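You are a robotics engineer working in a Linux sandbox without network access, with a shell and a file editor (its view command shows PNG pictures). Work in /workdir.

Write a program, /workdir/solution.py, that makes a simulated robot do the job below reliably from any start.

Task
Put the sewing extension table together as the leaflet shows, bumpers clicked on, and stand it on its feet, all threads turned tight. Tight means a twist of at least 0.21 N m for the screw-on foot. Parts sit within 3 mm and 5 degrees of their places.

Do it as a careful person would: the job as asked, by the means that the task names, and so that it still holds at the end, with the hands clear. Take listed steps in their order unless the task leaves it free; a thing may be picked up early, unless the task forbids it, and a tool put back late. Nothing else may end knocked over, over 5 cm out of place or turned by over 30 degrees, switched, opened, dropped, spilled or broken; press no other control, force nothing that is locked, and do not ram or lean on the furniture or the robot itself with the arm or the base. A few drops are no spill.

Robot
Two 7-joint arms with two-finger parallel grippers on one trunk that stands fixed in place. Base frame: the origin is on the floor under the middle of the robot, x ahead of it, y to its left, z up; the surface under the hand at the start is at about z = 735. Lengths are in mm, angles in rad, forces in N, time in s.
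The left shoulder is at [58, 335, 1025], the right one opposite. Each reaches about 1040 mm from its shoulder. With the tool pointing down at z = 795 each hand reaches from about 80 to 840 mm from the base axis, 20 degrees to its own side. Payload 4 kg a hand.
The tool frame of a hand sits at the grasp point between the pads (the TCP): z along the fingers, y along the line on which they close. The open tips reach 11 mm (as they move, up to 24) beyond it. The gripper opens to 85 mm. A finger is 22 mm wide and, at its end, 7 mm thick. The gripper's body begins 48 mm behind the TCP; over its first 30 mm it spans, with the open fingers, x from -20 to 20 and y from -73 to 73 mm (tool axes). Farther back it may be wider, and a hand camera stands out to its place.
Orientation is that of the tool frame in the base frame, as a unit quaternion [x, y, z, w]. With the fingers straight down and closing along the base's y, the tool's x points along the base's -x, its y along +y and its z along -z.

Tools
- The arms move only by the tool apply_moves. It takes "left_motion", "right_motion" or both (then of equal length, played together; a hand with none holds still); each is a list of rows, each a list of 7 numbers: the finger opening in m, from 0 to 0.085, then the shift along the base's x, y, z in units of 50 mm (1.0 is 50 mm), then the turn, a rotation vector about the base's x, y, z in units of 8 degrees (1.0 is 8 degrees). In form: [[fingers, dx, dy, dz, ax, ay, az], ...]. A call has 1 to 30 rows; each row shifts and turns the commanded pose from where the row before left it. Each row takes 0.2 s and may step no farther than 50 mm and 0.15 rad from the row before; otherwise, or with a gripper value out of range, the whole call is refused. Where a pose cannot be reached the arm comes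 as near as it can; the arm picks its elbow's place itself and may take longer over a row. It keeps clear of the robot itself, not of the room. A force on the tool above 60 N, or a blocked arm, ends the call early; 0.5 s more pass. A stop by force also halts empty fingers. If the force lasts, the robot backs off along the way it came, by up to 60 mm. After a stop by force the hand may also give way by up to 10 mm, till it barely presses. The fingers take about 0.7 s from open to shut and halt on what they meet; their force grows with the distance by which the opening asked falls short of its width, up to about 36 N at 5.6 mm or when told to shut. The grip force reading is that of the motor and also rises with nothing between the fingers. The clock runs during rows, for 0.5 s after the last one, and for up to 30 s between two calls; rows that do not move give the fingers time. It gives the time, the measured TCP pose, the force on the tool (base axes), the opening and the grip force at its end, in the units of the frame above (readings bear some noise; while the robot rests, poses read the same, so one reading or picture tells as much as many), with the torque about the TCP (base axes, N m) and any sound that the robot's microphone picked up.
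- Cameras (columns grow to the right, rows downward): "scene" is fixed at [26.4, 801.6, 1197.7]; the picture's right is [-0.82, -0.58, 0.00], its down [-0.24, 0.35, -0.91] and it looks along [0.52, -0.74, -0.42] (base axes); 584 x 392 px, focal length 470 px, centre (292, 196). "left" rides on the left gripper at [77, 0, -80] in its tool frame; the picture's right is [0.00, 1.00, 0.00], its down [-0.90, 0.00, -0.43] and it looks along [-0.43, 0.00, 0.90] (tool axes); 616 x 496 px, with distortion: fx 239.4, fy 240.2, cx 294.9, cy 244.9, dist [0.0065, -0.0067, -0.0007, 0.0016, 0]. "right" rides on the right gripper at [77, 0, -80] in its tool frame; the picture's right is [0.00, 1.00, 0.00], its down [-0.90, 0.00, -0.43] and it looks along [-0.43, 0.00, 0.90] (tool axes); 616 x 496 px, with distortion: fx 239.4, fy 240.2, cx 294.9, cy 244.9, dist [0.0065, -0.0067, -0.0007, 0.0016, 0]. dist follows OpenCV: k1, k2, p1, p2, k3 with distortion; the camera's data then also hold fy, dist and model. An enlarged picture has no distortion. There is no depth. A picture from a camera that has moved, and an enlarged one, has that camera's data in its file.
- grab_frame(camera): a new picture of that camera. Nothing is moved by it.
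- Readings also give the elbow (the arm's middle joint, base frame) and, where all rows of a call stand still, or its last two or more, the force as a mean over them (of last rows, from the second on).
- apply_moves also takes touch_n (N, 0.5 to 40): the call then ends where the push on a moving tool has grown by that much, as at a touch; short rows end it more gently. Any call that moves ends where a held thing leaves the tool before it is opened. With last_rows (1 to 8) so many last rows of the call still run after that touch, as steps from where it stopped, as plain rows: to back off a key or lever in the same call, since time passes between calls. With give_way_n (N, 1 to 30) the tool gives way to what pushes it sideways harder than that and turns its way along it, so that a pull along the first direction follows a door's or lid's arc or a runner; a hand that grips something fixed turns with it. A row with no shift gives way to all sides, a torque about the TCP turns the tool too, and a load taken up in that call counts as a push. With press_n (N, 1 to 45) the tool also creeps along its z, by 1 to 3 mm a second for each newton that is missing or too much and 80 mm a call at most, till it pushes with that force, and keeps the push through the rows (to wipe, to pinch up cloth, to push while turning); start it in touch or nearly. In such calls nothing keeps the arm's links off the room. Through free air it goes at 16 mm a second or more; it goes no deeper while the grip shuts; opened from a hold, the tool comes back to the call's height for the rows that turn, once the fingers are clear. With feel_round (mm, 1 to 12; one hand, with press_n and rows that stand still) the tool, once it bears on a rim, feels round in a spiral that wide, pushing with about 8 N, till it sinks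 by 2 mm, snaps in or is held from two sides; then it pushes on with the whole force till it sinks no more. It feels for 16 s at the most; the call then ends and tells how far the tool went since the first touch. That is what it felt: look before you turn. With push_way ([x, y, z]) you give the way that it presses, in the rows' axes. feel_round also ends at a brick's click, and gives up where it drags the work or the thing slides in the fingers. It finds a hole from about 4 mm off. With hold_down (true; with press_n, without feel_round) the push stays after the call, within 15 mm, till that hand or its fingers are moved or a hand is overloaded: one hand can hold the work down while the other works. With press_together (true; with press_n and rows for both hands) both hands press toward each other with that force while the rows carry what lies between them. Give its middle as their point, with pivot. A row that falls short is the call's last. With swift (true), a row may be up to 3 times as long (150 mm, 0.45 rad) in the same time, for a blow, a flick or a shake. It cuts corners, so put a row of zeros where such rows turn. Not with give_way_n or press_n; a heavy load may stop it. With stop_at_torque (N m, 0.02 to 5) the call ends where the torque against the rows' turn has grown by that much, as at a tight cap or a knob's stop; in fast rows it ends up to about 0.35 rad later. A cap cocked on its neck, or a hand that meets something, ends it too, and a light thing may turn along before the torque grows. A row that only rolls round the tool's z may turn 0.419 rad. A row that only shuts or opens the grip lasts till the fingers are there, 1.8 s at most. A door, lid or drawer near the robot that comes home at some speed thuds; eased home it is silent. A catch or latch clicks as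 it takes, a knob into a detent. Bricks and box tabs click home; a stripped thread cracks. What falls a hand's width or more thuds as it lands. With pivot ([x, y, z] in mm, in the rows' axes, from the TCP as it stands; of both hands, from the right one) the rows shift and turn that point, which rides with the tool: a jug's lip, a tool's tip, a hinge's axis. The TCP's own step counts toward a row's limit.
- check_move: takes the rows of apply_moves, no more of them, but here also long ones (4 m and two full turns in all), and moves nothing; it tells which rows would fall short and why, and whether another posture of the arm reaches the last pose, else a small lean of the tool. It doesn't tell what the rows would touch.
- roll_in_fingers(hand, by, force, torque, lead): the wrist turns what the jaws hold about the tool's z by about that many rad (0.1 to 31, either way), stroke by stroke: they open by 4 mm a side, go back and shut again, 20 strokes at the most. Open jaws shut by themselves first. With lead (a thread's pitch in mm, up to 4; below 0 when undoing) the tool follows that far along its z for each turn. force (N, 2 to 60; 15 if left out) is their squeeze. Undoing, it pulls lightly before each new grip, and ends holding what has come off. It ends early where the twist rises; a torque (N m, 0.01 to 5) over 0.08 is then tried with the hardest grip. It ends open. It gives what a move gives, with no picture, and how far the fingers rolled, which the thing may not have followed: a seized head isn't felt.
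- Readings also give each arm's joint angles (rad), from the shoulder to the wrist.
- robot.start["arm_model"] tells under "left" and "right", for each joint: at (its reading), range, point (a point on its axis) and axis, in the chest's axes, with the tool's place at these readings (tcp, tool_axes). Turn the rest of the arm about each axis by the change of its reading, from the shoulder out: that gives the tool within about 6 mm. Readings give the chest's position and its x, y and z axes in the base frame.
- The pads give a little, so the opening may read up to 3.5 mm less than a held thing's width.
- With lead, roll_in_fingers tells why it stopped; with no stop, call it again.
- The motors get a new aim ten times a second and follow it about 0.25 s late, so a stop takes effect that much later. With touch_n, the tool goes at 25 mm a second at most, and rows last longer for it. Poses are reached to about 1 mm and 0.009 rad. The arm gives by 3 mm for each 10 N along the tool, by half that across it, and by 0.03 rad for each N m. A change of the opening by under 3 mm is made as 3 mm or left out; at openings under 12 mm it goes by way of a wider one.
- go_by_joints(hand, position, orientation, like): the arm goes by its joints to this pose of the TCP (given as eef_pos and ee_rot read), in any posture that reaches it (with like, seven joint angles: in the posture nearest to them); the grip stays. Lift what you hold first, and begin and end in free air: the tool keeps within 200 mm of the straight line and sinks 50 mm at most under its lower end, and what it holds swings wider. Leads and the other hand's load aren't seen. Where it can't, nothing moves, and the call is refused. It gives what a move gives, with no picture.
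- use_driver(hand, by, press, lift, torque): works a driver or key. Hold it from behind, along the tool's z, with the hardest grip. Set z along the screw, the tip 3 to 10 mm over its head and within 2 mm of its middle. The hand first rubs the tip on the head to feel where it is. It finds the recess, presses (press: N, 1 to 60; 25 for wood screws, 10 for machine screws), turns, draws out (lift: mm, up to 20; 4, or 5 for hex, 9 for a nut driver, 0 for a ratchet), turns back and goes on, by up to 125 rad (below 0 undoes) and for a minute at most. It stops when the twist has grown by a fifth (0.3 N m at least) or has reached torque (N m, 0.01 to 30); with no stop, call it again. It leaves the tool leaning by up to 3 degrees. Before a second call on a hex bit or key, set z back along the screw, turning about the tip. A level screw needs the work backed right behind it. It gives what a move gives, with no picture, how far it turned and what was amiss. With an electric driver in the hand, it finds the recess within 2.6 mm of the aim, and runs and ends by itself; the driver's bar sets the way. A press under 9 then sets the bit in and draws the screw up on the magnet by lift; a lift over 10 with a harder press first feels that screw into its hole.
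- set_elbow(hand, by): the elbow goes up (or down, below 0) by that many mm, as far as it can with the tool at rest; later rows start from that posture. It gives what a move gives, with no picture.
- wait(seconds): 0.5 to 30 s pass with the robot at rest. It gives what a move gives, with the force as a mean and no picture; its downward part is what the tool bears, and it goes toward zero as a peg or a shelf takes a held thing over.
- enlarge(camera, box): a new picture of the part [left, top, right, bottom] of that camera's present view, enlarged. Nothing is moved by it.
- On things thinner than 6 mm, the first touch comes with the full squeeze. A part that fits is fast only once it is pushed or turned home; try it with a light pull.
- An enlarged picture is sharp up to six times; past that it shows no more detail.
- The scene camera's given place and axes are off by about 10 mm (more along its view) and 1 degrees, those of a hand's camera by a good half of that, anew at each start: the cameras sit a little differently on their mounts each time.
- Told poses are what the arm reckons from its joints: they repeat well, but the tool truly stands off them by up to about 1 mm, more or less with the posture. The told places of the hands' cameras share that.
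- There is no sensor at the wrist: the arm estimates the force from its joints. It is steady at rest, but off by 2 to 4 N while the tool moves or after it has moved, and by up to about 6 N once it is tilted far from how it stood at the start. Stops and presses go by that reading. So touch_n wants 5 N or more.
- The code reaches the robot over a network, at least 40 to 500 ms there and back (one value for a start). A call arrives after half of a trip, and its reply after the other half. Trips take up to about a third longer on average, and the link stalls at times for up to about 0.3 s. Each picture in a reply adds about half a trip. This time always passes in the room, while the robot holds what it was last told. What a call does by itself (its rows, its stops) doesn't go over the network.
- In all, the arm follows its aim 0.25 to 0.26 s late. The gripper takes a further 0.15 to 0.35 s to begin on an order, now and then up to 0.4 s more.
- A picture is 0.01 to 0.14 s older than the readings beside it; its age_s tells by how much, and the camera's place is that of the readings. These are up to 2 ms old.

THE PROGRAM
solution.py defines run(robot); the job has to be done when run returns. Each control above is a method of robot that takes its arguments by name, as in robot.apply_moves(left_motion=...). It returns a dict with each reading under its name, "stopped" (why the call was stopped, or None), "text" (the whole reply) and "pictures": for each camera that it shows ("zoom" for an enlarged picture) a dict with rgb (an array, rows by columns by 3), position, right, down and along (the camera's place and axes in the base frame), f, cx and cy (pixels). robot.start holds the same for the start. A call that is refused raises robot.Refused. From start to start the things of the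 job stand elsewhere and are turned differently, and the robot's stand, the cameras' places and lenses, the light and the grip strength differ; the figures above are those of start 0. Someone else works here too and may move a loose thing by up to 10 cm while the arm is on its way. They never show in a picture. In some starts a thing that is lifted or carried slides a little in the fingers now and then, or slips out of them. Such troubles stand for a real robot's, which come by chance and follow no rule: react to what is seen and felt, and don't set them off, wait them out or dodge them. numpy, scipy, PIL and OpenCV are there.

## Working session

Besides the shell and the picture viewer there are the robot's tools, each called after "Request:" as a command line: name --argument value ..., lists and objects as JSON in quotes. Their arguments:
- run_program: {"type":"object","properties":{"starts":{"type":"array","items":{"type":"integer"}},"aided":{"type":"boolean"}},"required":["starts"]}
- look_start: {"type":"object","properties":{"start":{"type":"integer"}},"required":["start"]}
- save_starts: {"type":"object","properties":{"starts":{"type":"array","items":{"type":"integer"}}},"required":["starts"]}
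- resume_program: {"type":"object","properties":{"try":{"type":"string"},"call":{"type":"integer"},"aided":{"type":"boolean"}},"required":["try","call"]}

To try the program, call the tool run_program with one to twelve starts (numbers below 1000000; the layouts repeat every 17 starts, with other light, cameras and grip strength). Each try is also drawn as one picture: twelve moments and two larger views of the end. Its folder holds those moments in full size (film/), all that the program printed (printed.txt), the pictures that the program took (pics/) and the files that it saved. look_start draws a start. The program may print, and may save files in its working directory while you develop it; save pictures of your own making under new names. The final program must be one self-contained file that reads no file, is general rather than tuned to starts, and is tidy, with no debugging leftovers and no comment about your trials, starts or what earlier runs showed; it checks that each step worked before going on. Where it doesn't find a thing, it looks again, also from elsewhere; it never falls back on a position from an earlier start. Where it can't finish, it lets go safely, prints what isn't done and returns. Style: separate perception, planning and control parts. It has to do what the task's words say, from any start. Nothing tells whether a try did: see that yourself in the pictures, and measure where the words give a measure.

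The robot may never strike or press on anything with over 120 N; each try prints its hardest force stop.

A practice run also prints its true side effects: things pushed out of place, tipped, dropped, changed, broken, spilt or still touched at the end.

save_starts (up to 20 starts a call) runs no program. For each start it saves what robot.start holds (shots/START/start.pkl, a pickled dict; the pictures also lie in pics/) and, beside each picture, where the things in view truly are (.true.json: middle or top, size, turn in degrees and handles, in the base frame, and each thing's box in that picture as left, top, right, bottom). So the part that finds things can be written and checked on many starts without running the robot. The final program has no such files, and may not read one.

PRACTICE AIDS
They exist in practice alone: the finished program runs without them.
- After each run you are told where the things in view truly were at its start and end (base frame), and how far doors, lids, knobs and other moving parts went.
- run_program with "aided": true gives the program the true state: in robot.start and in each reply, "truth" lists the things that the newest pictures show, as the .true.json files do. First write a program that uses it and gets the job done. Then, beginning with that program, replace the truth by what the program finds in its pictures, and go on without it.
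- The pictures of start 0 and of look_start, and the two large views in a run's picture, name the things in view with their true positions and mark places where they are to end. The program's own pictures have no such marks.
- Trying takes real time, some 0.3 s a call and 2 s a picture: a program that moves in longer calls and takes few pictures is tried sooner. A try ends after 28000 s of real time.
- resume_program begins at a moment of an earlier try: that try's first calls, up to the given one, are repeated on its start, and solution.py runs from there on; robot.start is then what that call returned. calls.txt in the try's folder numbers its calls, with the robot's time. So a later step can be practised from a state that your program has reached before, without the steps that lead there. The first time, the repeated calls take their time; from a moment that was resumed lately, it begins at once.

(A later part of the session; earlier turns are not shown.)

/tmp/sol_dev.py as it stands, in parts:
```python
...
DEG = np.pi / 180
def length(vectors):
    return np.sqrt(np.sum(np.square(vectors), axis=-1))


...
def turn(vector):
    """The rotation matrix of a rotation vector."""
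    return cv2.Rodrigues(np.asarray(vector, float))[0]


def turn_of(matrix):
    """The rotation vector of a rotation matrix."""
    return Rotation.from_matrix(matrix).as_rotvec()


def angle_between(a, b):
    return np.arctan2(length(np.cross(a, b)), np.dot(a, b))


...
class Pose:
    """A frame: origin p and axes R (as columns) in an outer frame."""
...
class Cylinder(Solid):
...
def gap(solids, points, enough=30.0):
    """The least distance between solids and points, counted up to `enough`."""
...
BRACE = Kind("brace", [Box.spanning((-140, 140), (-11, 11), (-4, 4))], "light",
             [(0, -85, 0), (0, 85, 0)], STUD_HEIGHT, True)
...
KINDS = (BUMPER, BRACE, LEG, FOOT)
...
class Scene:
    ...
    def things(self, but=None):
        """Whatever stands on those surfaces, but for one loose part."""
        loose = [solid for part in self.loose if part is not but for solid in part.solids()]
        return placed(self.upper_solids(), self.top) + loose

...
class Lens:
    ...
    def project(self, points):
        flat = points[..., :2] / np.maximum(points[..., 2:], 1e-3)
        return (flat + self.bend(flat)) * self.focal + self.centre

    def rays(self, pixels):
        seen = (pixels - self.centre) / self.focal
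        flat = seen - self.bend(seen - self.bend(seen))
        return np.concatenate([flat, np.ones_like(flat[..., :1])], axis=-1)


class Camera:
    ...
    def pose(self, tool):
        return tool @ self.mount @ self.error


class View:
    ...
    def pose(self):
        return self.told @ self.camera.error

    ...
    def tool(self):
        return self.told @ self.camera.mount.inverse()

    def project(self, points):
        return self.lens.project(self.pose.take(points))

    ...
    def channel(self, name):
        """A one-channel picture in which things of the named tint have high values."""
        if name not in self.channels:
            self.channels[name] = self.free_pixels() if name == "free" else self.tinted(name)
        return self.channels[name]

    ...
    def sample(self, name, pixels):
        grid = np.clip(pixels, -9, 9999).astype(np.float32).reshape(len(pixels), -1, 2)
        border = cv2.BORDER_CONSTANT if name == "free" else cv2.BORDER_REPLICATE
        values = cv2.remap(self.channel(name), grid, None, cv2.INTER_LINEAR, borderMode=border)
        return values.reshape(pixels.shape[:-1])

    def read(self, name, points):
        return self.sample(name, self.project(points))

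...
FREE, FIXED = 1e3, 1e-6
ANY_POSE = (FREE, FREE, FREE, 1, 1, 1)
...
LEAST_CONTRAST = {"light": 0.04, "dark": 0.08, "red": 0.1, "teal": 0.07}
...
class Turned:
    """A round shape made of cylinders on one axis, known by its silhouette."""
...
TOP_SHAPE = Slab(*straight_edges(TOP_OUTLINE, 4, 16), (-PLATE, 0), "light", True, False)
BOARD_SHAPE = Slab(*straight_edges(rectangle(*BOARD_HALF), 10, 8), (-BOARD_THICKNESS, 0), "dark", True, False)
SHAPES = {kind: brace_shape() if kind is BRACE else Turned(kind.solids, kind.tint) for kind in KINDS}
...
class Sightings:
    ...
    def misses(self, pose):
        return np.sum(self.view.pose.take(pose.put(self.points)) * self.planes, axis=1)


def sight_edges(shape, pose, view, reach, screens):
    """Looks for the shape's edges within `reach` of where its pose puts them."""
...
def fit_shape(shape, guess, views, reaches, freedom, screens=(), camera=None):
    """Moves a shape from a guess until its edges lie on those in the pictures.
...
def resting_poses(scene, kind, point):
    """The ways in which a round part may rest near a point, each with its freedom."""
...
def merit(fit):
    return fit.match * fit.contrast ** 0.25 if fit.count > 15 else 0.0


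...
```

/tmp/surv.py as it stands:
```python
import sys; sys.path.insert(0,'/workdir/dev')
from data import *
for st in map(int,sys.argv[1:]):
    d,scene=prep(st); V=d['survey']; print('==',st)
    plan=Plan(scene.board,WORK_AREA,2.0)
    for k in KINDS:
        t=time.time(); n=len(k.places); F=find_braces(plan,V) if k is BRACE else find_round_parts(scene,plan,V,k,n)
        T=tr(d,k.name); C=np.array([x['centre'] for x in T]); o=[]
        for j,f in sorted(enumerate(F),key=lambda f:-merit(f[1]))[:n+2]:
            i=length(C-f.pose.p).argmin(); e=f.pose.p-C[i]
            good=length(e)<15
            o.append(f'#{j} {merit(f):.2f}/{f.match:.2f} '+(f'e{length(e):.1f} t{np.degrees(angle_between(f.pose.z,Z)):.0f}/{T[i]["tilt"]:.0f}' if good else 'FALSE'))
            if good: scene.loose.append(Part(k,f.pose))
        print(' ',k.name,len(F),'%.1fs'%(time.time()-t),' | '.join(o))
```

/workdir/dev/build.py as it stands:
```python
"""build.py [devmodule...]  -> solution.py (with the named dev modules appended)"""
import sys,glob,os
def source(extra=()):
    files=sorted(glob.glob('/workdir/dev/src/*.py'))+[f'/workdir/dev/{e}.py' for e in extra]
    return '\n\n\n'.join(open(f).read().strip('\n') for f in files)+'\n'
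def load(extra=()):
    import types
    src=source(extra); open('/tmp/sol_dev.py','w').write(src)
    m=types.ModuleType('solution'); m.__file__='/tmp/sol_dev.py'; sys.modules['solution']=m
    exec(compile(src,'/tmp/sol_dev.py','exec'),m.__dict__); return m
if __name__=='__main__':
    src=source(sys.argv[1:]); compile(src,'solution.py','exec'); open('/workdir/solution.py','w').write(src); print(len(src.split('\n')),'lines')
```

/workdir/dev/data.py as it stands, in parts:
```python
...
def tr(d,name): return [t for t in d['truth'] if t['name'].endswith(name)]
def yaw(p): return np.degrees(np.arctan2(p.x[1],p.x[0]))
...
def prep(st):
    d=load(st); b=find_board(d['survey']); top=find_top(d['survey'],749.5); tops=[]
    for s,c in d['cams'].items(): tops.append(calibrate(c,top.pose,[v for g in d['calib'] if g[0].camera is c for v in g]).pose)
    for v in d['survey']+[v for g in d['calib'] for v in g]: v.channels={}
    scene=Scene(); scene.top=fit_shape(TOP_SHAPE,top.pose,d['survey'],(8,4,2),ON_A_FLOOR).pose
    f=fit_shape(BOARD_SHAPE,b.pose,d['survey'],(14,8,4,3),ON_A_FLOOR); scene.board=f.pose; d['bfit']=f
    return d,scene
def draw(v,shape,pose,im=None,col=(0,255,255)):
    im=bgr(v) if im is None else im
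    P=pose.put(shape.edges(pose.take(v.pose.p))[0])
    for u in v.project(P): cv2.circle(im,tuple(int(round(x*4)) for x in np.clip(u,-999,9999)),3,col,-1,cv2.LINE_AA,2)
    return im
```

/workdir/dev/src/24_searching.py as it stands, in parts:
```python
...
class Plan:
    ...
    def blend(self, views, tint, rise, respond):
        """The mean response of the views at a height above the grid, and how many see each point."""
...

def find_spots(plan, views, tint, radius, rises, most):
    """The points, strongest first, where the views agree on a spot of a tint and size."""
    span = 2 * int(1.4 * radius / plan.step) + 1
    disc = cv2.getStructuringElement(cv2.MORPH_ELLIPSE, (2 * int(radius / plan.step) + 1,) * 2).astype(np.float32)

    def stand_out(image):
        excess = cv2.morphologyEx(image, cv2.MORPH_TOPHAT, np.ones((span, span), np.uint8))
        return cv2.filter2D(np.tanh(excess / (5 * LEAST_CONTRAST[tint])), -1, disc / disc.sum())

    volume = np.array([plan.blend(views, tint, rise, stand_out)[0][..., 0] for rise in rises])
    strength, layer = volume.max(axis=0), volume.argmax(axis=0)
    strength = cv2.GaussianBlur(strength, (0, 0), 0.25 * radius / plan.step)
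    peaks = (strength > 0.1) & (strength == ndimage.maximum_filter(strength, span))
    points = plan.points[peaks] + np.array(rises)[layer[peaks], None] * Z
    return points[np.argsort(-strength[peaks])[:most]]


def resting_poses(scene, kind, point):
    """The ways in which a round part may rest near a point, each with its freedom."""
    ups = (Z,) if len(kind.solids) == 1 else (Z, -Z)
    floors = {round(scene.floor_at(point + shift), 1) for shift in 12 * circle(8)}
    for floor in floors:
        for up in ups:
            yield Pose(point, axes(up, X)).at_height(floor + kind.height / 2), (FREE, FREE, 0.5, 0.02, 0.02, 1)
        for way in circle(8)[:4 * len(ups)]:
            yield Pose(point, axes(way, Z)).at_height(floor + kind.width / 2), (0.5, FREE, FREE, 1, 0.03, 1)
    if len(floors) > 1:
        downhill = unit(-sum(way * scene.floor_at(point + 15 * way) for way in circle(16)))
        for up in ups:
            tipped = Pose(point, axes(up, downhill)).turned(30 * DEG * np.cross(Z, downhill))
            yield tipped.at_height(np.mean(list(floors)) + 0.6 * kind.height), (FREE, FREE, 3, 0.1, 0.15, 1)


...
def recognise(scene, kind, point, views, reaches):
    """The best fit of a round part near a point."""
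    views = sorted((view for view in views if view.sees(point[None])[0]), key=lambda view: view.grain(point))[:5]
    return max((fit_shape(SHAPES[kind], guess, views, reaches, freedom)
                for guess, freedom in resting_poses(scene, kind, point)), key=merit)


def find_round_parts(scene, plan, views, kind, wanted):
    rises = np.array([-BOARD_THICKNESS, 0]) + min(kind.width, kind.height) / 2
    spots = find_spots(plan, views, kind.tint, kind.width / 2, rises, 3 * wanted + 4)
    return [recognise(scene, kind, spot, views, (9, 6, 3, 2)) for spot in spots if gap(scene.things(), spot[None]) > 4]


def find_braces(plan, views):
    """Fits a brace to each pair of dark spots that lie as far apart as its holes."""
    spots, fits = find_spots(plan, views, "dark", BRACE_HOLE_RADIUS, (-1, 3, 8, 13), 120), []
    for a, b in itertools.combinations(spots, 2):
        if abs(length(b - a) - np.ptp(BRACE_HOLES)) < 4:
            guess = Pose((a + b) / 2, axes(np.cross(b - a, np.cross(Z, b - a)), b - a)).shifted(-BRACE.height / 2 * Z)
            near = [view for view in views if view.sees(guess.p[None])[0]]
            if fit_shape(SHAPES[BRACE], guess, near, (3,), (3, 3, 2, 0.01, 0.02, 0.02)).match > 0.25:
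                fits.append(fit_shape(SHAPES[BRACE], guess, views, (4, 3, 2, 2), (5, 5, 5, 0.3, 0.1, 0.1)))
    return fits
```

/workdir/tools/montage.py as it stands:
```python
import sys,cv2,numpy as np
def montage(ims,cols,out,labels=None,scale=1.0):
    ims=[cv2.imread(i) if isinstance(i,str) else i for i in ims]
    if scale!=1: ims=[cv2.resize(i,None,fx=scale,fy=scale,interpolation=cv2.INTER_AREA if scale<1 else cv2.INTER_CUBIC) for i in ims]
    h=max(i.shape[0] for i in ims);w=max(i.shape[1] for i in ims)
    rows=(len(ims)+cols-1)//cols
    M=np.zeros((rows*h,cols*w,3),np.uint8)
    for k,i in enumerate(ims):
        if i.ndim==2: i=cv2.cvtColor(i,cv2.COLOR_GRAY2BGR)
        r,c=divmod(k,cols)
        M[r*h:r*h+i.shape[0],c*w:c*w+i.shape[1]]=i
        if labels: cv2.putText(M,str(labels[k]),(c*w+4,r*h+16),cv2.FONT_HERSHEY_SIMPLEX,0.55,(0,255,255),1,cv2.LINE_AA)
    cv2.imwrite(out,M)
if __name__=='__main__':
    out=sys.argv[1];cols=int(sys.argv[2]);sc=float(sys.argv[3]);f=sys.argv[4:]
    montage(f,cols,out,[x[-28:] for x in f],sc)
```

View /workdir/view/m.png

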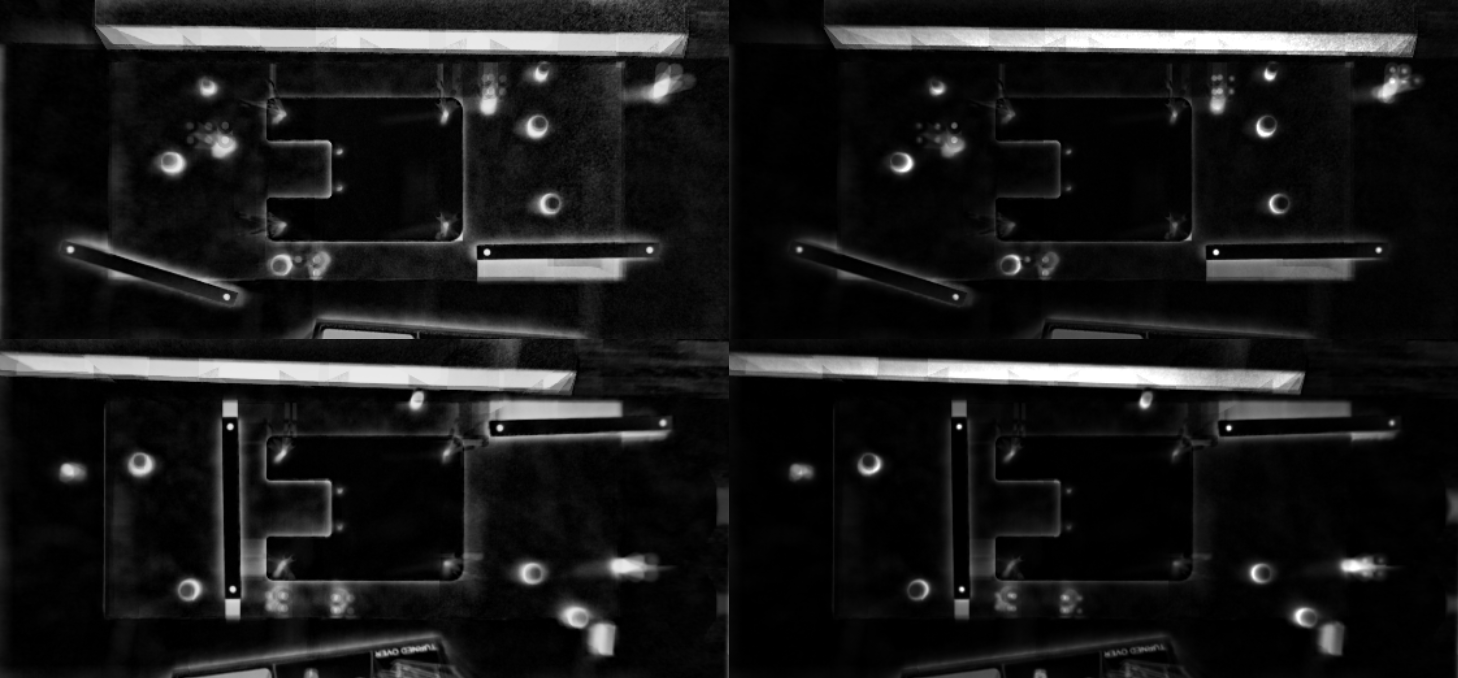

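```bash
cd /workdir/dev/src && python3 - <<'EOF'
s=open('24_searching.py').read()
a=s.index('def find_spots'); b=s.index('def resting_poses')
s=s[:a]+'''def find_spots(plan, views, tint, radius, longest, rises, most):
    """The points, strongest first, where the views agree on a spot of a tint and size."""
    width, span = (2 * int(size / plan.step) + 1 for size in (radius, longest))
    disc = cv2.getStructuringElement(cv2.MORPH_ELLIPSE, (width, width)).astype(np.float32)

    def stand_out(image):
        excess = np.minimum(*(cv2.morphologyEx(image, cv2.MORPH_TOPHAT, np.ones(line, np.uint8))
                              for line in ((span, 3), (3, span))))
        return cv2.filter2D(np.tanh(excess / (5 * LEAST_CONTRAST[tint])), -1, disc / disc.sum())

    volume = np.array([plan.blend(views, tint, rise, stand_out)[0][..., 0] for rise in rises])
    strength, layer = volume.max(axis=0), volume.argmax(axis=0)
    strength = cv2.GaussianBlur(strength, (0, 0), 0.25 * radius / plan.step)
    peaks = (strength > 0.1) & (strength == ndimage.maximum_filter(strength, width + 2))
    points = plan.points[peaks] + np.array(rises)[layer[peaks], None] * Z
    return points[np.argsort(-strength[peaks])[:most]]


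'''+s[b:]
s=s.replace("kind.width / 2, rises, 3 * wanted + 4)","kind.width / 2, max(kind.width, kind.height), rises, 30)")
s=s.replace('''    return [recognise(scene, kind, spot, views, (9, 6, 3, 2)) for spot in spots if gap(scene.things(), spot[None]) > 4]
''','''    spots = [spot for spot in spots if gap(scene.things(), spot[None]) > 4]
    return [recognise(scene, kind, spot, views, (9, 6, 3, 2)) for spot in spots[:2 * wanted + 4]]
''')
s=s.replace('BRACE_HOLE_RADIUS, (-1, 3, 8, 13), 120)','BRACE_HOLE_RADIUS, 10, (-1, 3, 8, 13), 100)')
open('24_searching.py','w').write(s)
EOF
python3 /tmp/surv.py 0 13 9 6
```

```text
== 0
  bumper 2 0.5s #1 1.20/0.82 e0.8 t0/0 | #0 0.76/0.61 e0.6 t0/0
  brace 13 1.4s #1 1.92/0.95 e1.0 t4/0 | #2 1.75/0.93 e1.0 t13/15 | #4 0.56/0.47 FALSE | #11 0.55/0.44 FALSE
  leg 5 0.8s #2 1.52/0.97 e1.1 t0/0 | #3 1.24/0.88 e0.8 t0/0 | #1 1.02/0.79 e0.5 t1/0 | #0 0.74/0.62 e0.6 t0/0 | #4 0.03/0.09 FALSE
  foot 12 3.3s #1 1.52/0.91 e1.7 t31/27 | #2 1.35/0.84 e1.4 t0/0 | #0 1.34/0.82 e0.6 t0/0 | #3 1.27/0.82 e0.6 t0/0 | #7 0.31/0.35 FALSE | #4 0.26/0.33 FALSE
== 13
  bumper 2 0.5s #0 1.16/0.79 e1.1 t0/0 | #1 0.74/0.58 e3.4 t90/90
  brace 7 1.3s #0 1.72/0.82 e0.2 t2/0 | #2 0.69/0.44 e3.0 t3/0 | #1 0.36/0.32 FALSE | #3 0.31/0.32 FALSE
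  leg 8 1.1s #1 1.58/0.99 e1.4 t0/0 | #0 1.39/0.90 e1.4 t1/0 | #3 0.81/0.64 e2.9 t0/0 | #2 0.59/0.52 e3.3 t0/0 | #5 0.08/0.16 FALSE | #4 0.05/0.12 FALSE
  foot 12 3.4s #1 1.50/0.90 e2.5 t20/0 | #3 1.38/0.90 e0.9 t0/0 | #2 0.88/0.65 e1.1 t0/0 | #0 0.77/0.56 e3.6 t180/0 | #9 0.23/0.30 FALSE | #6 0.17/0.25 FALSE
== 9
  bumper 2 0.6s #1 1.06/0.76 e1.3 t0/0 | #0 0.92/0.70 e1.0 t0/0
  brace 6 1.1s #0 2.06/0.96 e1.7 t3/0 | #1 1.83/0.92 e1.5 t1/0 | #5 0.44/0.44 FALSE | #2 0.32/0.34 FALSE
  leg 5 0.9s #1 1.00/0.77 e0.7 t1/0 | #0 0.95/0.74 e1.6 t89/90 | #3 0.94/0.72 e2.1 t0/0 | #2 0.93/0.74 e0.3 t1/0 | #4 0.02/0.06 FALSE
  foot 12 3.2s #3 1.15/0.81 e0.9 t0/0 | #0 1.12/0.78 e1.7 t0/0 | #2 1.02/0.75 e0.8 t180/0 | #1 0.91/0.69 e0.5 t0/0 | #11 0.34/0.34 FALSE | #6 0.23/0.30 FALSE
== 6
  bumper 6 0.7s #0 1.54/0.96 e0.6 t0/0 | #1 1.51/0.96 e0.6 t0/0 | #2 0.08/0.18 FALSE | #3 0.04/0.12 FALSE
  brace 19 1.7s #2 2.16/0.98 e1.0 t2/0 | #3 1.63/0.91 e0.4 t0/0 | #13 0.59/0.41 FALSE | #11 0.53/0.42 FALSE
  leg 12 1.2s #0 1.34/0.91 e1.5 t0/0 | #3 1.30/0.89 e0.4 t0/0 | #1 1.21/0.88 e1.6 t0/0 | #2 1.08/0.80 e1.2 t0/0 | #6 0.12/0.20 FALSE | #9 0.08/0.18 FALSE
  foot 12 3.3s #0 1.47/0.93 e0.8 t0/0 | #1 1.24/0.84 e0.4 t0/0 | #2 1.24/0.83 e0.9 t180/0 | #3 1.16/0.79 e1.4 t180/0 | #4 0.51/0.44 FALSE | #6 0.46/0.40 FALSE
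```

```bash
cd /workdir && cat > /tmp/t.py <<'EOF'
import sys; sys.path.insert(0,'/workdir/dev')
from data import *
for st in (13,0):
    d,scene=prep(st); V=d['survey']; print('==',st)
    for i,v in enumerate(V):
        o=''
        for shape,p in ((BOARD_SHAPE,scene.board),(TOP_SHAPE,scene.top)):
            f=fit_shape(shape,p,[v],(8,5,3,2),(10,10,FIXED,FIXED,FIXED,.02)); o+=f'{f.pose.p-p.p} {yaw(f.pose)-yaw(p):.2f} m{f.match:.2f} n{f.count}   '
        print(i,v.tool.p,o)
    for k,p,vs in d['close']:
        if k in('leg','bumper'):
            K={x.name:x for x in KINDS}[k]; f=recognise(scene,K,p,vs,(6,3,1.5,1)); print(k,p,f.pose.p-p,'%.2f'%f.match,'L' if vs[0].camera is d['cams']['left'] else 'R',end=' | ')
    print()
EOF
python3 /tmp/t.py; grep -n "go_by\|grab" runs/011_start13/calls.txt | head -8 | cut -c1-200
```

```text
== 13
0 [379.95 480.71 999.87] [3.33 0.74 0.  ] 0.44 m0.69 n49   [0. 0. 0.] 0.00 m0.00 n0   
1 [ 530.46  479.9  1000.1 ] [ 3.78 -1.12 -0.  ] 0.55 m0.68 n52   [0. 0. 0.] 0.00 m0.00 n0   
2 [ 530.42  279.26 1000.44] [ 0.65 -1.04 -0.  ] 0.48 m0.57 n61   [ 1.19 -0.66 -0.  ] 0.47 m0.99 n119   
3 [380.06 279.55 999.74] [1.05 0.4  0.  ] 0.59 m0.59 n68   [ 1.42  0.94 -0.  ] 0.42 m0.96 n67   
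4 [ 379.44   79.64 1000.32] [-1.55  0.28  0.  ] 0.50 m0.45 n65   [-0.76  1.08  0.  ] 0.57 m0.97 n155   
5 [529.89  80.05 999.84] [-1.43 -0.49 -0.  ] 0.52 m0.48 n69   [-1.02 -0.58  0.  ] 0.52 m0.98 n215   
6 [ 379.77 -329.67  999.87] [-0.1 -2.3 -0. ] -0.01 m0.67 n30   [0. 0. 0.] 0.00 m0.00 n0   
7 [ 530.03 -329.59  999.45] [-1.03 -2.11 -0.  ] 0.13 m0.87 n40   [0. 0. 0.] 0.00 m0.00 n0   
8 [ 529.8  -128.83  999.11] [-0.86  1.12  0.  ] 0.15 m0.56 n55   [-0.39  0.22  0.  ] 0.40 m0.98 n51   
9 [ 379.57 -130.   1000.29] [-1.67  1.22  0.  ] 0.11 m0.51 n51   [-0.76  0.17  0.  ] 0.09 m0.94 n30   
10 [380.15  70.52 999.46] [0.31 2.56 0.  ] -0.00 m0.44 n53   [-0.72  0.23  0.  ] -0.09 m0.95 n162   
11 [530.02  70.08 999.7 ] [0.1  1.84 0.  ] -0.09 m0.53 n59   [ 0.21 -0.16 -0.  ] 0.04 m0.99 n235   
bumper [709. 325. 744.] [-1.61 -0.67 -0.17] 0.80 L | leg [589. 345. 767.] [-1.32 -0.57  0.02] 0.82 L | leg [479. 522. 767.] [-1.42 -0.16  0.1 ] 0.90 L | leg [ 586. -245.  767.] [ 0.37  0.95 -0.18] 1.00 R | bumper [ 533. -237.  752.] [ 0.01  1.13 -0.49] 0.92 R | leg [ 603. -169.  767.] [ 0.28  0.7  -0.28] 0.93 R | 
== 0
0 [380.34 480.41 999.93] [ 0.32 -0.18 -0.  ] 0.02 m0.87 n41   [0. 0. 0.] 0.00 m0.00 n0   
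1 [530.14 480.12 999.95] [ 1.24 -0.6  -0.  ] 0.20 m0.91 n49   [0. 0. 0.] 0.00 m0.00 n0   
2 [ 529.91  279.95 1000.15] [ 0.66 -0.79 -0.  ] 0.13 m0.79 n85   [ 0.39 -0.03  0.  ] 0.08 m1.00 n98   
3 [380.03 279.92 999.82] [ 0.63 -0.83 -0.  ] 0.13 m0.79 n82   [0.61 0.16 0.  ] 0.10 m0.99 n73   
4 [ 380.17   79.49 1000.49] [ 0.24 -1.   -0.  ] 0.12 m0.79 n100   [0.65 0.16 0.  ] 0.09 m0.97 n150   
5 [ 530.55   80.21 1000.22] [ 0.54 -1.4  -0.  ] 0.16 m0.84 n115   [0.48 0.07 0.  ] 0.14 m1.00 n204   
6 [ 379.81 -329.98 1000.01] [0.02 0.34 0.  ] -0.01 m1.00 n60   [0. 0. 0.] 0.00 m0.00 n0   
7 [ 530.1  -329.57  999.78] [0.3  0.39 0.  ] -0.05 m0.95 n59   [0. 0. 0.] 0.00 m0.00 n0   
8 [ 529.55 -130.96  999.71] [0.59 1.46 0.  ] -0.02 m0.65 n67   [-0.26  0.02 -0.  ] 0.08 m1.00 n90   
9 [ 380.34 -130.49 1000.13] [-0.55  0.98  0.  ] 0.11 m0.96 n100   [-0.28 -0.17 -0.  ] 0.06 m0.99 n73   
10 [ 379.86   70.26 1000.08] [-0.45  1.77  0.  ] 0.05 m0.78 n105   [-0.49 -0.24 -0.  ] 0.04 m0.99 n168   
11 [529.82  69.6  999.65] [0.16 2.26 0.  ] -0.07 m0.76 n99   [-0.39  0.04 -0.  ] 0.06 m0.99 n218   
leg [473. 247. 767.] [0.18 0.2  0.14] 1.00 L | leg [555. 341. 767.] [ 0.26  0.24 -0.1 ] 1.00 L | bumper [394. 473. 743.] [ 0.39 -0.33 -0.33] 1.00 L | bumper [ 542. -326.  752.] [-0.47  0.87 -0.59] 0.95 R | leg [ 398. -301.  767.] [-0.47  0.32 -1.08] 0.99 R | leg [ 450. -229.  767.] [-0.55  0.34 -0.45] 0.91 R | 
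1:1 3.9 s go_by_joints
2:2 7.4 s go_by_joints
3:3 8.8 s go_by_joints
4:4 8.9 s grab_frame
5:5 10.9 s go_by_joints
6:6 10.9 s grab_frame
7:7 12.5 s go_by_joints
8:8 12.5 s grab_frame
```

```bash
cd /workdir && sed -i "s/\[v for g in d\['calib'\] if g\[0\].camera is c for v in g\]).pose)/[g[0] for g in d['calib'] if g[0].camera is c]+[v for v in d['survey'] if v.camera is c]).pose)/; s/    scene=Scene(); scene.top=/    d['tops']=tops\n    scene=Scene(); scene.top=/" dev/data.py && cat > /tmp/t2.py <<'EOF'
import sys; sys.path.insert(0,'/workdir/dev')
from data import *
for st in (13,0,9,6):
    d,scene=prep(st); print(st,[(p.p,round(yaw(p),2)) for p in d['tops']],[(c.error.p,np.degrees(turn_of(c.error.R))) for c in d['cams'].values()])
EOF
python3 /tmp/t2.py; python3 /tmp/t.py | head -14;  python3 /tmp/surv.py 13
```

```text
13 [(array([595.39, 105.09, 749.99]), np.float64(81.06)), (array([595.72, 106.05, 748.91]), np.float64(81.11))] [(array([-3.97, -3.55,  0.29]), array([ 0.44, -0.35,  0.24])), (array([-2.38, -1.24, -7.15]), array([ 0.42, -0.21, -0.35]))]
0 [(array([530.35,  50.39, 749.48]), np.float64(-89.94)), (array([529.48,  50.55, 749.37]), np.float64(-89.94))] [(array([ 1.4 , -8.97, 10.96]), array([ 0.14,  0.3 , -0.39])), (array([0.29, 0.29, 7.11]), array([-0.86,  0.16, -0.31]))]
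9 [(array([390.46, 141.11, 749.96]), np.float64(-88.03)), (array([390.44, 140.13, 748.64]), np.float64(-88.17))] [(array([-0.96, -1.09, -6.02]), array([ 0.57, -0.17, -0.3 ])), (array([-4.76,  2.31,  1.66]), array([ 0.4 , -0.48, -0.23]))]
6 [(array([385.24, -35.92, 749.89]), np.float64(-89.14)), (array([384.9 , -35.75, 749.17]), np.float64(-89.15))] [(array([2.49, 0.57, 0.48]), array([ 0.16, -0.09, -0.1 ])), (array([ 2.34, -0.05,  8.38]), array([0.5 , 0.1 , 0.12]))]
== 13
0 [379.95 480.71 999.87] [-0.47  0.    0.  ] -0.07 m0.70 n50   [0. 0. 0.] 0.00 m0.00 n0   
1 [ 530.46  479.9  1000.1 ] [ 0.25 -0.28 -0.  ] 0.03 m0.68 n52   [0. 0. 0.] 0.00 m0.00 n0   
2 [ 530.42  279.26 1000.44] [ 0.03 -0.03 -0.  ] 0.01 m0.57 n61   [-0.04 -0.58 -0.  ] -0.02 m0.99 n119   
3 [380.06 279.55 999.74] [ 0.29  0.01 -0.  ] 0.04 m0.58 n67   [ 0.33 -0.46 -0.  ] -0.05 m0.96 n67   
4 [ 379.44   79.64 1000.32] [-0.27  0.22  0.  ] -0.00 m0.46 n66   [ 0.16 -0.34 -0.  ] 0.08 m0.97 n155   
5 [529.89  80.05 999.84] [-0.18  0.79  0.  ] -0.00 m0.48 n68   [-0.27 -0.49 -0.  ] 0.02 m0.98 n215   
6 [ 379.77 -329.67  999.87] [ 0.36 -1.48 -0.  ] -0.01 m0.78 n35   [0. 0. 0.] 0.00 m0.00 n0   
7 [ 530.03 -329.59  999.45] [-0.48 -1.14 -0.  ] 0.13 m0.87 n40   [0. 0. 0.] 0.00 m0.00 n0   
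8 [ 529.8  -128.83  999.11] [-0.48  2.2   0.  ] 0.13 m0.54 n53   [-0.23  0.19  0.  ] 0.37 m0.98 n52   
9 [ 379.57 -130.   1000.29] [-1.08  2.03  0.  ] 0.09 m0.54 n54   [-0.42  0.09  0.  ] 0.07 m0.97 n32   
10 [380.15  70.52 999.46] [0.37 3.48 0.  ] -0.01 m0.49 n59   [-0.54  0.78  0.  ] -0.10 m0.95 n162   
11 [530.02  70.08 999.7 ] [0.11 3.07 0.  ] -0.09 m0.53 n59   [0.21 0.62 0.  ] 0.04 m0.99 n235   
bumper [709. 325. 744.] [-1.13 -0.31  0.17] 0.73 L | leg [589. 345. 767.] [-0.87 -0.2  -0.05] 1.00 L | leg [479. 522. 767.] [-0.85 -0.3   0.26] 1.00 L | leg [ 586. -245.  767.] [ 0.17  0.98 -0.31] 1.00 R | bumper [ 533. -237.  752.] [-0.16  1.17 -0.51] 0.94 R | leg [ 603. -169.  767.] [ 0.07  0.76 -0.39] 0.94 R | 
== 13
  bumper 2 0.5s #0 1.14/0.78 e1.2 t0/0 | #1 1.09/0.75 e0.4 t91/90
  brace 5 1.3s #1 2.27/0.97 e0.7 t3/0 | #0 1.97/0.89 e0.3 t3/0 | #4 0.27/0.33 FALSE | #2 0.26/0.32 FALSE
  leg 8 1.1s #1 1.42/0.92 e1.3 t0/0 | #0 1.40/0.91 e1.8 t2/0 | #3 1.12/0.79 e0.9 t0/0 | #2 0.49/0.47 FALSE | #4 0.05/0.13 FALSE | #6 0.05/0.11 FALSE
  foot 12 3.4s #0 1.61/0.94 e0.4 t0/0 | #1 1.48/0.89 e2.2 t20/0 | #3 1.45/0.90 e1.0 t0/0 | #4 1.40/0.91 e0.7 t0/0 | #2 0.49/0.45 FALSE | #9 0.18/0.23 FALSE
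```

```bash
cd /workdir && cat > /tmp/t.py <<'EOF'
import sys; sys.path.insert(0,'/workdir/dev')
from data import *
ims=[];lab=[]
K={x.name:x for x in KINDS}
for st in (0,13,9,6):
    d,scene=prep(st)
    for k,p,vs in d['close']:
        T=min(tr(d,k),key=lambda t:length(t['centre']-p))
        if k=='brace':
            g=Pose(p+(1,1,1),turn(Z*(T['yaw']+.5)*DEG)); f=fit_shape(SHAPES[BRACE],g,vs,(4,3,2,1,1),(5,5,5,.3,.1,.1))
            print(st,k,f.pose.p-p,'roll %.1f pitch %.1f yaw %.1f'%(np.degrees(f.pose.y[2]),np.degrees(f.pose.x[2]),yaw(f.pose)-T['yaw']),T['tilt'],'m %.2f d %.2f'%(f.match,f.doubt)); continue
        if k=='leg' and not T['tilt']: continue
        F=sorted((fit_shape(SHAPES[K[k]],g,vs,(6,3,1.5,1),fr) for g,fr in resting_poses(scene,K[k],p+(2,-2,0))),key=merit)[::-1]
        f=F[0]; f2=fit_shape(SHAPES[K[k]],f.pose,vs,(1.5,1,.7),ANY_POSE)
        tl=lambda f:np.degrees(angle_between(f.pose.z,Z))
        print(st,k,f.pose.p-p,T['tilt'],' '.join('%.2f@%.0f'%(merit(x),tl(x)) for x in F[:3]),'free',f2.pose.p-p,'%.1f m%.2f'%(tl(f2),f2.match))
        if T['tilt'] or (st in(6,13) and len(ims)<24):
            for v in vs[:2]: ims.append(draw(v,SHAPES[K[k]],f2.pose)); lab.append(f'{st} {k}')
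montage(ims[:24],6,'/workdir/view/m.png',lab,scale=.45)
EOF
python3 /tmp/t.py
```

```text
0 foot [ 0.37  0.08 -0.  ] 0 1.11@0 0.54@180 0.30@91 free [ 0.32  0.06 -0.06] 1.5 m0.88
0 foot [ 0.36  0.08 -0.24] 0 1.06@0 0.46@180 0.24@90 free [ 0.35  0.18 -0.93] 5.3 m0.84
0 bumper [ 0.5  -0.35 -0.34] 0 1.58@0 0.36@90 0.32@89 free [ 0.42 -0.24 -0.52] 2.6 m1.00
0 foot [-0.05  1.   -0.21] 0 1.04@0 0.71@180 0.39@89 free [ 0.03  0.73 -0.97] 3.8 m0.95
0 bumper [-0.4   0.8  -0.55] 0 1.47@0 0.32@91 0.32@90 free [-0.34  0.51 -1.58] 2.1 m0.83
0 brace [-0.64  0.49 -1.45] roll -0.7 pitch -0.2 yaw 0.1 0 m 0.98 d 0.24
0 foot [-2.96  0.43 -4.37] 27 1.29@148 1.28@29 0.78@180 free [-3.39  0.05 -5.83] 150.1 m0.89
13 brace [-0.58  0.02  0.03] roll -3.5 pitch 0.2 yaw -0.5 0 m 0.97 d 0.21
13 foot [-0.51 -0.3   0.1 ] 0 1.38@0 0.66@180 0.36@90 free [-0.46 -0.4   0.38] 0.7 m0.91
13 bumper [-0.99 -0.31  0.05] 90 1.25@91 0.67@89 0.58@0 free [-0.94 -0.38  0.58] 93.3 m0.88
13 foot [-0.42 -0.28  0.01] 0 1.11@0 0.59@180 0.35@89 free [-0.32 -0.34  0.06] 0.7 m0.91
13 brace [-0.63 -0.35 -0.22] roll 3.7 pitch -0.1 yaw 0.1 0 m 0.97 d 0.23
13 foot [ 0.19  1.12 -0.16] 0 1.35@0 1.01@28 1.00@155 free [ 0.16  1.14 -0.53] 5.0 m0.90
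13 bumper [-0.16  1.17 -0.51] 0 1.49@0 0.57@24 0.45@0 free [-0.15  0.83 -1.62] 2.7 m0.84
13 foot [ 0.07  1.1  -0.31] 0 1.24@0 0.49@180 0.28@91 free [ 0.03  0.97 -1.05] 3.5 m0.90
9 foot [ 0.06  0.16 -0.29] 0 0.89@0 0.47@180 0.25@91 free [ 0.12  0.33 -0.75] 2.8 m0.83
9 foot [-0.52  0.19 -0.03] 0 1.23@0 0.80@24 0.74@159 free [-0.48  0.15 -0.25] 3.6 m0.90
9 leg [-0.1   0.56  0.44] 90 1.23@90 0.07@90 0.06@94 free [-0.18  0.87 -0.32] 90.8 m0.93
9 bumper [-0.39 -0.11 -0.57] 0 1.37@0 0.32@91 0.30@90 free [-0.35 -0.38 -1.64] 2.5 m0.98
9 foot [-0.47  0.27 -0.45] 0 1.10@0 0.51@180 0.21@92 free [-0.26 -0.14 -2.1 ] 3.1 m0.92
9 foot [ 0.24 -0.53 -0.47] 0 1.08@0 0.47@180 0.20@90 free [ 0.58 -0.97 -2.49] 3.9 m0.89
9 brace [ 0.48  0.12 -1.34] roll -0.4 pitch -0.1 yaw -0.2 0 m 0.99 d 0.21
9 bumper [-0.24 -0.52 -0.61] 0 1.46@0 0.42@0 0.40@30 free [ 0.05 -0.27 -1.98] 2.1 m1.00
6 foot [ 0.11 -0.18 -0.08] 0 1.21@0 0.60@180 0.35@89 free [ 0.1  -0.34 -0.1 ] 3.9 m0.92
6 foot [ 0.09 -0.85 -0.07] 0 0.91@0 0.58@180 0.33@90 free [-0.03 -0.58 -0.63] 2.6 m0.83
6 brace [-0.68 -0.07 -0.47] roll -1.0 pitch -0.0 yaw -0.3 0 m 1.00 d 0.20
6 brace [ 0.07 -0.18 -0.43] roll -0.7 pitch -0.3 yaw -0.0 0 m 0.98 d 0.21
6 foot [-0.61  0.37 -0.06] 0 1.34@0 0.66@180 0.32@92 free [-0.66  0.46 -0.42] 6.1 m0.90
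6 foot [-0.5   0.71 -0.07] 0 1.36@0 0.57@180 0.37@90 free [-0.54  0.78 -0.32] 5.6 m0.92
```

View /workdir/view/m.png

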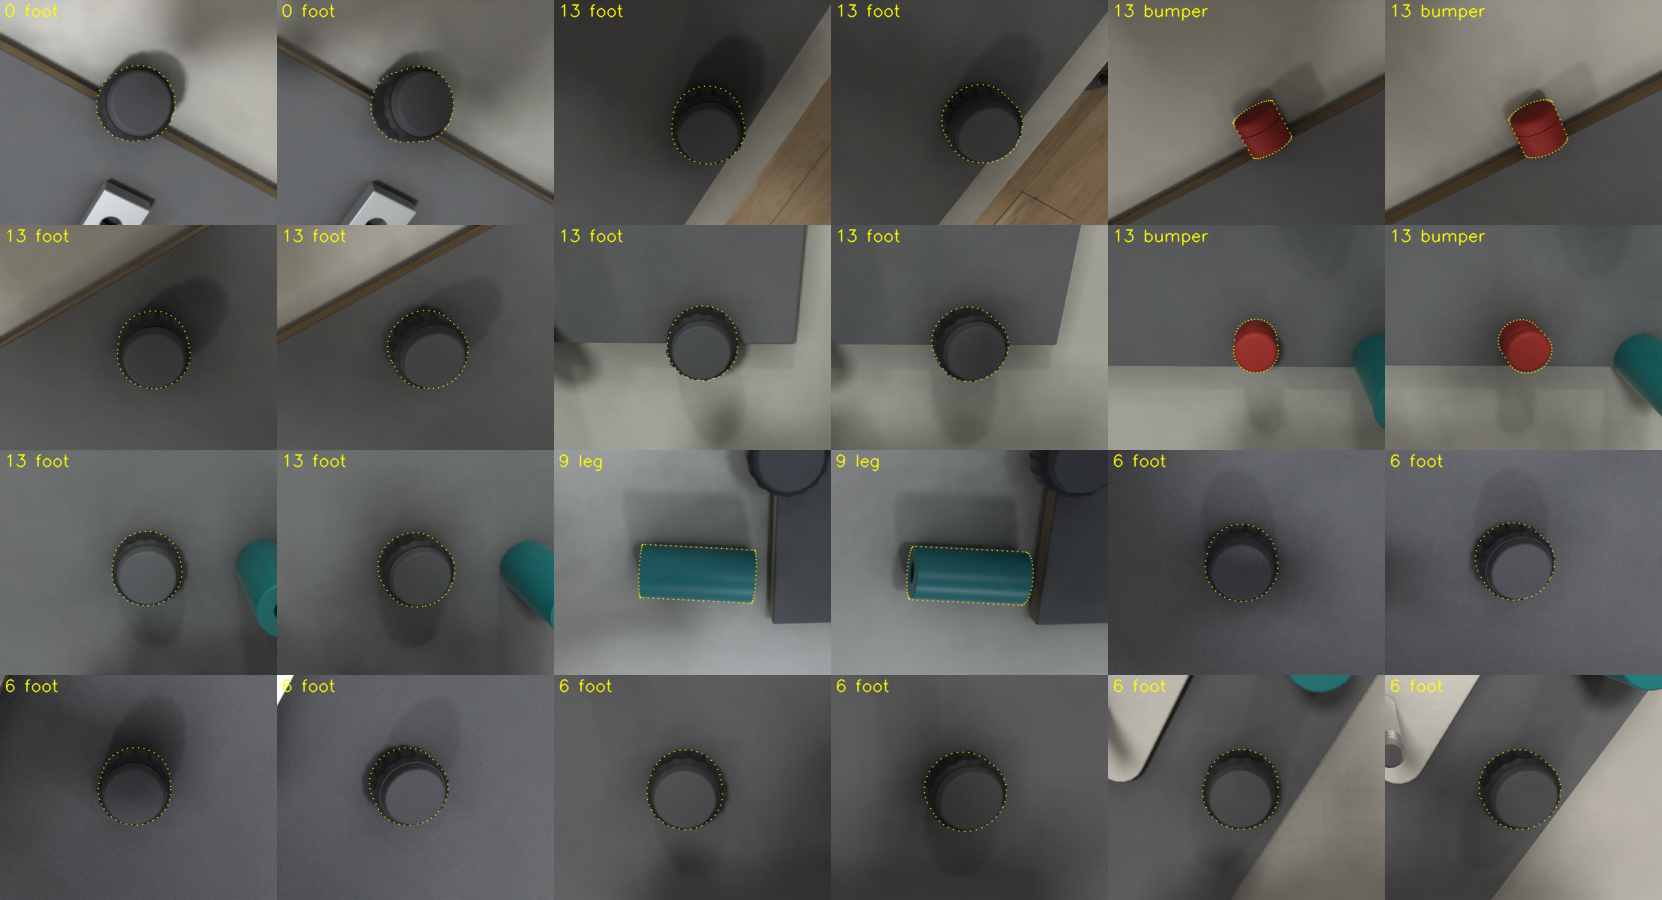

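```bash
cd /workdir && cat > /tmp/t.py <<'EOF'
import sys; sys.path.insert(0,'/workdir/dev')
from data import *
from scipy.optimize import minimize
K={x.name:x for x in KINDS}; D={k:[] for k in K}
for st in (0,13,9,6):
    d,scene=prep(st)
    for k,p,vs in d['close']:
        T=min(tr(d,k),key=lambda t:length(t['centre']-p))
        if k=='brace' or T['tilt']: continue
        for v in vs: v.channel('free'); 
        g=Pose(p); f=fit_shape(SHAPES[K[k]],g,vs,(4,2,1),(FREE,FREE,1,FIXED,FIXED,FIXED))
        z=d['tops'][int(vs[0].camera is d['cams']['right'])].p[2]-749.5
        D[k].append((f.pose,vs,p[2]+z))
C=Cylinder.spanning
models={'bumper':(lambda r,h,c:[C(r,(-8,h-c)),C(r-c,(h-c,h))],[9,8,.8]),
 'leg':(lambda r,h:[C(r,(-h,h))],[11,23]),
 'foot':(lambda r,a,q,h:[C(r,(-9,a)),C(q,(a,h))],[14.3,4,12,9])}
for k,(mk,x0) in models.items():
    def cost(x,show=False):
        sh_=Turned(mk(*x),K[k].tint); tot=[];dz=[]
        for p,vs,z in D[k][:9]:
            f=fit_shape(sh_,p,vs,(1,),(FREE,FREE,FREE,FIXED,FIXED,FIXED))
            m=np.concatenate([s.misses(f.pose) for s in (sight_edges(sh_,f.pose,v,1,()) for v in vs) if s]); tot.append(np.log1p((m/.2)**2).mean()); dz.append(f.pose.p[2]-z)
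        if show: print(k,len(D[k]),np.array(x),np.mean(tot),'dz',np.array(dz))
        return np.mean(tot)
    cost(x0,1); r=minimize(cost,x0,method='Nelder-Mead',options=dict(maxfev=110,initial_simplex=[x0]+list(x0-.3*np.eye(len(x0))))); cost(r.x,1)
EOF
python3 /tmp/t.py; python3 tools/montage.py view/m.png 3 0.8 runs/005_start4/pics/*zoom.png; ls runs/005_start4/pics/*zoom.png | wc -l
```

```text
bumper 5 [9.  8.  0.8] 0.977407498680245 dz [-0.98 -0.97 -0.68  0.18 -0.53]
bumper 5 [8.86 7.44 1.43] 0.21189999963778527 dz [ 0.48 -0.2   0.29  0.09  0.28]
leg 15 [11 23] 0.5677274726227917 dz [-0.33 -0.57 -1.96 -1.09 -0.59 -0.55 -0.42 -0.35 -0.99]
leg 15 [10.94 22.45] 0.29033326748145605 dz [ 0.34  0.06 -1.46 -0.61 -0.18  0.09  0.28  0.01 -0.33]
foot 15 [14.3  4.  12.   9. ] 0.9031822872263745 dz [-0.08 -0.89 -0.85 -0.1  -0.27 -0.29 -0.47 -1.1  -0.67]
foot 15 [14.51  2.66 10.71  9.49] 0.7740569109737507 dz [ 0.56  0.2  -0.11  0.77  0.68  0.84  0.38 -0.23  0.33]
4
```

```bash
cd /workdir && cat > /tmp/t.py <<'EOF'
import sys; sys.path.insert(0,'/workdir/dev')
from data import *
for st in (0,13,9,6):
    d,scene=prep(st)
    for c in d['cams'].values():
        O=[]
        for g in d['calib']:
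            if g[0].camera is not c: continue
            w=g[0]
            for z in g[1:]:
                h,wd=z.rgb.shape[:2]; uv=np.stack(np.meshgrid(np.arange(wd),np.arange(h)),-1).astype(float)
                a=w.sample('light',w.lens.project(z.lens.rays(uv))); s=z.lens.focal[0]/240
                b=cv2.GaussianBlur(z.channel('light'),(0,0),s*.9)
                try: _,M=cv2.findTransformECC(b,a,np.eye(2,3,dtype='f4'),cv2.MOTION_TRANSLATION,(3,30,1e-5),None,1)
                except cv2.error: continue
                O.append(np.r_[w.lens.project(z.lens.rays(np.array([wd/2,h/2]))),M[:,2]/s])
        O=np.array(O); A=np.c_[np.ones(len(O)),(O[:,:2]-(295,245))/240]
        print(st,len(O),np.linalg.lstsq(A,O[:,2:],rcond=None)[0].T.ravel(),O[:,2:].std(0))
EOF
python3 /tmp/t.py; cut -c1-170 runs/005_start4/printed.txt | tail -22
```

```text
0 29 [ 0.06  0.17  0.    0.21 -0.12  0.12] [0.12 0.16]
0 28 [0.07 0.3  0.07 0.21 0.06 0.34] [0.17 0.17]
13 29 [ 0.08  0.09  0.03  0.21 -0.01  0.12] [0.11 0.14]
13 29 [-0.01  0.19  0.06  0.24  0.13  0.22] [0.15 0.13]
9 30 [ 0.08  0.27 -0.    0.28 -0.12  0.39] [0.18 0.18]
9 30 [ 0.05  0.47 -0.    0.26  0.04  0.66] [0.3  0.27]
6 27 [ 0.07  0.12 -0.05  0.23 -0.13  0.17] [0.14 0.16]
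6 29 [0.02 0.23 0.07 0.21 0.04 0.26] [0.15 0.17]
  +10 t 59.5 p [429.5, 369.9, 764.6] q [0.707, 0.707, -0.001, 0.004] F [-1.8, 0.9, -0.9] T [-0.2, -0.13, 0.19] op 84.9 0.1 stop None dt 1.3
at t 66.5 p [348.4, 157.8, 771.0] q [0.706, 0.708, -0.003, -0.002] F [-0.9, 1.6, -0.6] T [-0.12, -0.17, 0.12] op 39.9 0.0 stop None dt 0.6
shut t 68.0 p [349.2, 158.5, 771.0] q [0.706, 0.708, -0.002, -0.001] F [-1.45, 1.69, -0.16] T [-0.3, -0.33, 0.05] op 17.7 43.9 stop None dt 1.7
shut t 69.2 p [349.2, 158.5, 771.0] q [0.706, 0.708, -0.002, -0.001] F [-1.53, 1.76, 0.03] T [-0.29, -0.33, 0.05] op 17.7 43.9 stop None dt 2.7
lift t 70.7 p [348.7, 158.3, 871.3] q [0.706, 0.708, -0.002, -0.001] F [-2.9, 1.3, -1.1] T [-0.17, -0.33, 0.13] op 17.7 44.1 stop None dt 1.9
over t 76.3 p [517.0, 54.9, 791.7] q [0.709, 0.705, 0.002, 0.001] F [-1.4, 0.3, -0.8] T [0.12, -0.24, 0.02] op 17.7 43.6 stop None dt 0.9
dn t 77.7 p [517.1, 54.9, 790.0] q [0.709, 0.705, 0.001, 0.0] F [-1.7, 1.3, -1.1] T [-0.11, -0.1, -0.03] op 17.7 43.9 stop None dt 1.1
dn t 78.8 p [517.0, 55.0, 787.8] q [0.709, 0.705, 0.001, 0.0] F [-1.9, 0.4, -0.4] T [0.01, -0.32, 0.32] op 17.7 43.9 stop None dt 1.0
dn t 79.9 p [517.3, 55.2, 786.3] q [0.709, 0.705, 0.002, -0.001] F [-2.9, -0.1, 2.5] T [0.21, -0.19, 0.11] op 17.7 43.8 stop None dt 1.5
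dn t 81.1 p [517.3, 55.3, 786.2] q [0.709, 0.705, 0.002, 0.0] F [-2.7, 1.3, 6.7] T [0.17, -0.17, 0.05] op 17.7 43.8 stop None dt 2.7
dn t 82.2 p [517.3, 55.3, 786.2] q [0.709, 0.705, 0.002, 0.0] F [-4.1, 1.8, 10.7] T [0.2, -0.14, 0.06] op 17.7 43.8 stop None dt 2.9
dn t 83.2 p [517.3, 55.3, 786.2] q [0.709, 0.705, 0.002, -0.001] F [-5.2, 1.7, 12.3] T [0.2, -0.09, 0.06] op 17.7 43.6 stop None dt 2.6
dn t 84.3 p [517.3, 55.3, 786.2] q [0.709, 0.705, 0.002, 0.0] F [-5.4, 2.8, 15.9] T [0.24, -0.08, 0.07] op 17.7 44.1 stop None dt 2.4
dn t 85.4 p [517.4, 55.2, 786.1] q [0.709, 0.705, 0.002, -0.001] F [-7.4, 2.9, 19.5] T [0.25, -0.04, 0.06] op 17.7 43.6 stop None dt 2.5
dn t 86.5 p [517.4, 54.7, 785.5] q [0.709, 0.705, 0.001, 0.0] F [-7.7, 2.8, 22.0] T [0.24, -0.01, 0.07] op 17.7 44.2 stop None dt 2.8
dn t 87.6 p [518.0, 54.6, 775.7] q [0.709, 0.705, 0.002, 0.003] F [-2.5, 1.7, 8.2] T [-0.2, -0.31, 0.26] op 17.7 43.2 stop None dt 3.2
     ['heard: snap']
dn t 88.7 p [518.0, 54.6, 775.7] q [0.709, 0.705, 0.002, 0.003] F [-2.6, 2.6, 12.7] T [-0.16, -0.23, 0.25] op 17.7 44.0 stop None dt 3.5
dn t 89.8 p [518.0, 54.6, 775.7] q [0.709, 0.705, 0.002, 0.003] F [-4.0, 3.3, 16.8] T [-0.14, -0.24, 0.28] op 17.7 43.4 stop None dt 3.5
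dn t 90.9 p [518.0, 54.7, 775.7] q [0.709, 0.705, 0.002, 0.002] F [-5.1, 3.9, 20.0] T [-0.11, -0.22, 0.27] op 17.7 43.9 stop None dt 3.3
dn t 92.0 p [518.0, 54.7, 775.7] q [0.709, 0.705, 0.002, 0.002] F [-6.0, 4.4, 23.6] T [-0.03, -0.19, 0.26] op 17.7 44.0 stop None dt 3.3
up t 93.4 p [518.0, 54.6, 775.6] q [0.709, 0.705, 0.003, 0.002] F [-1.5, 1.9, 9.2] T [-0.12, -0.28, 0.26] op 17.7 43.8 stop None dt 3.3
```

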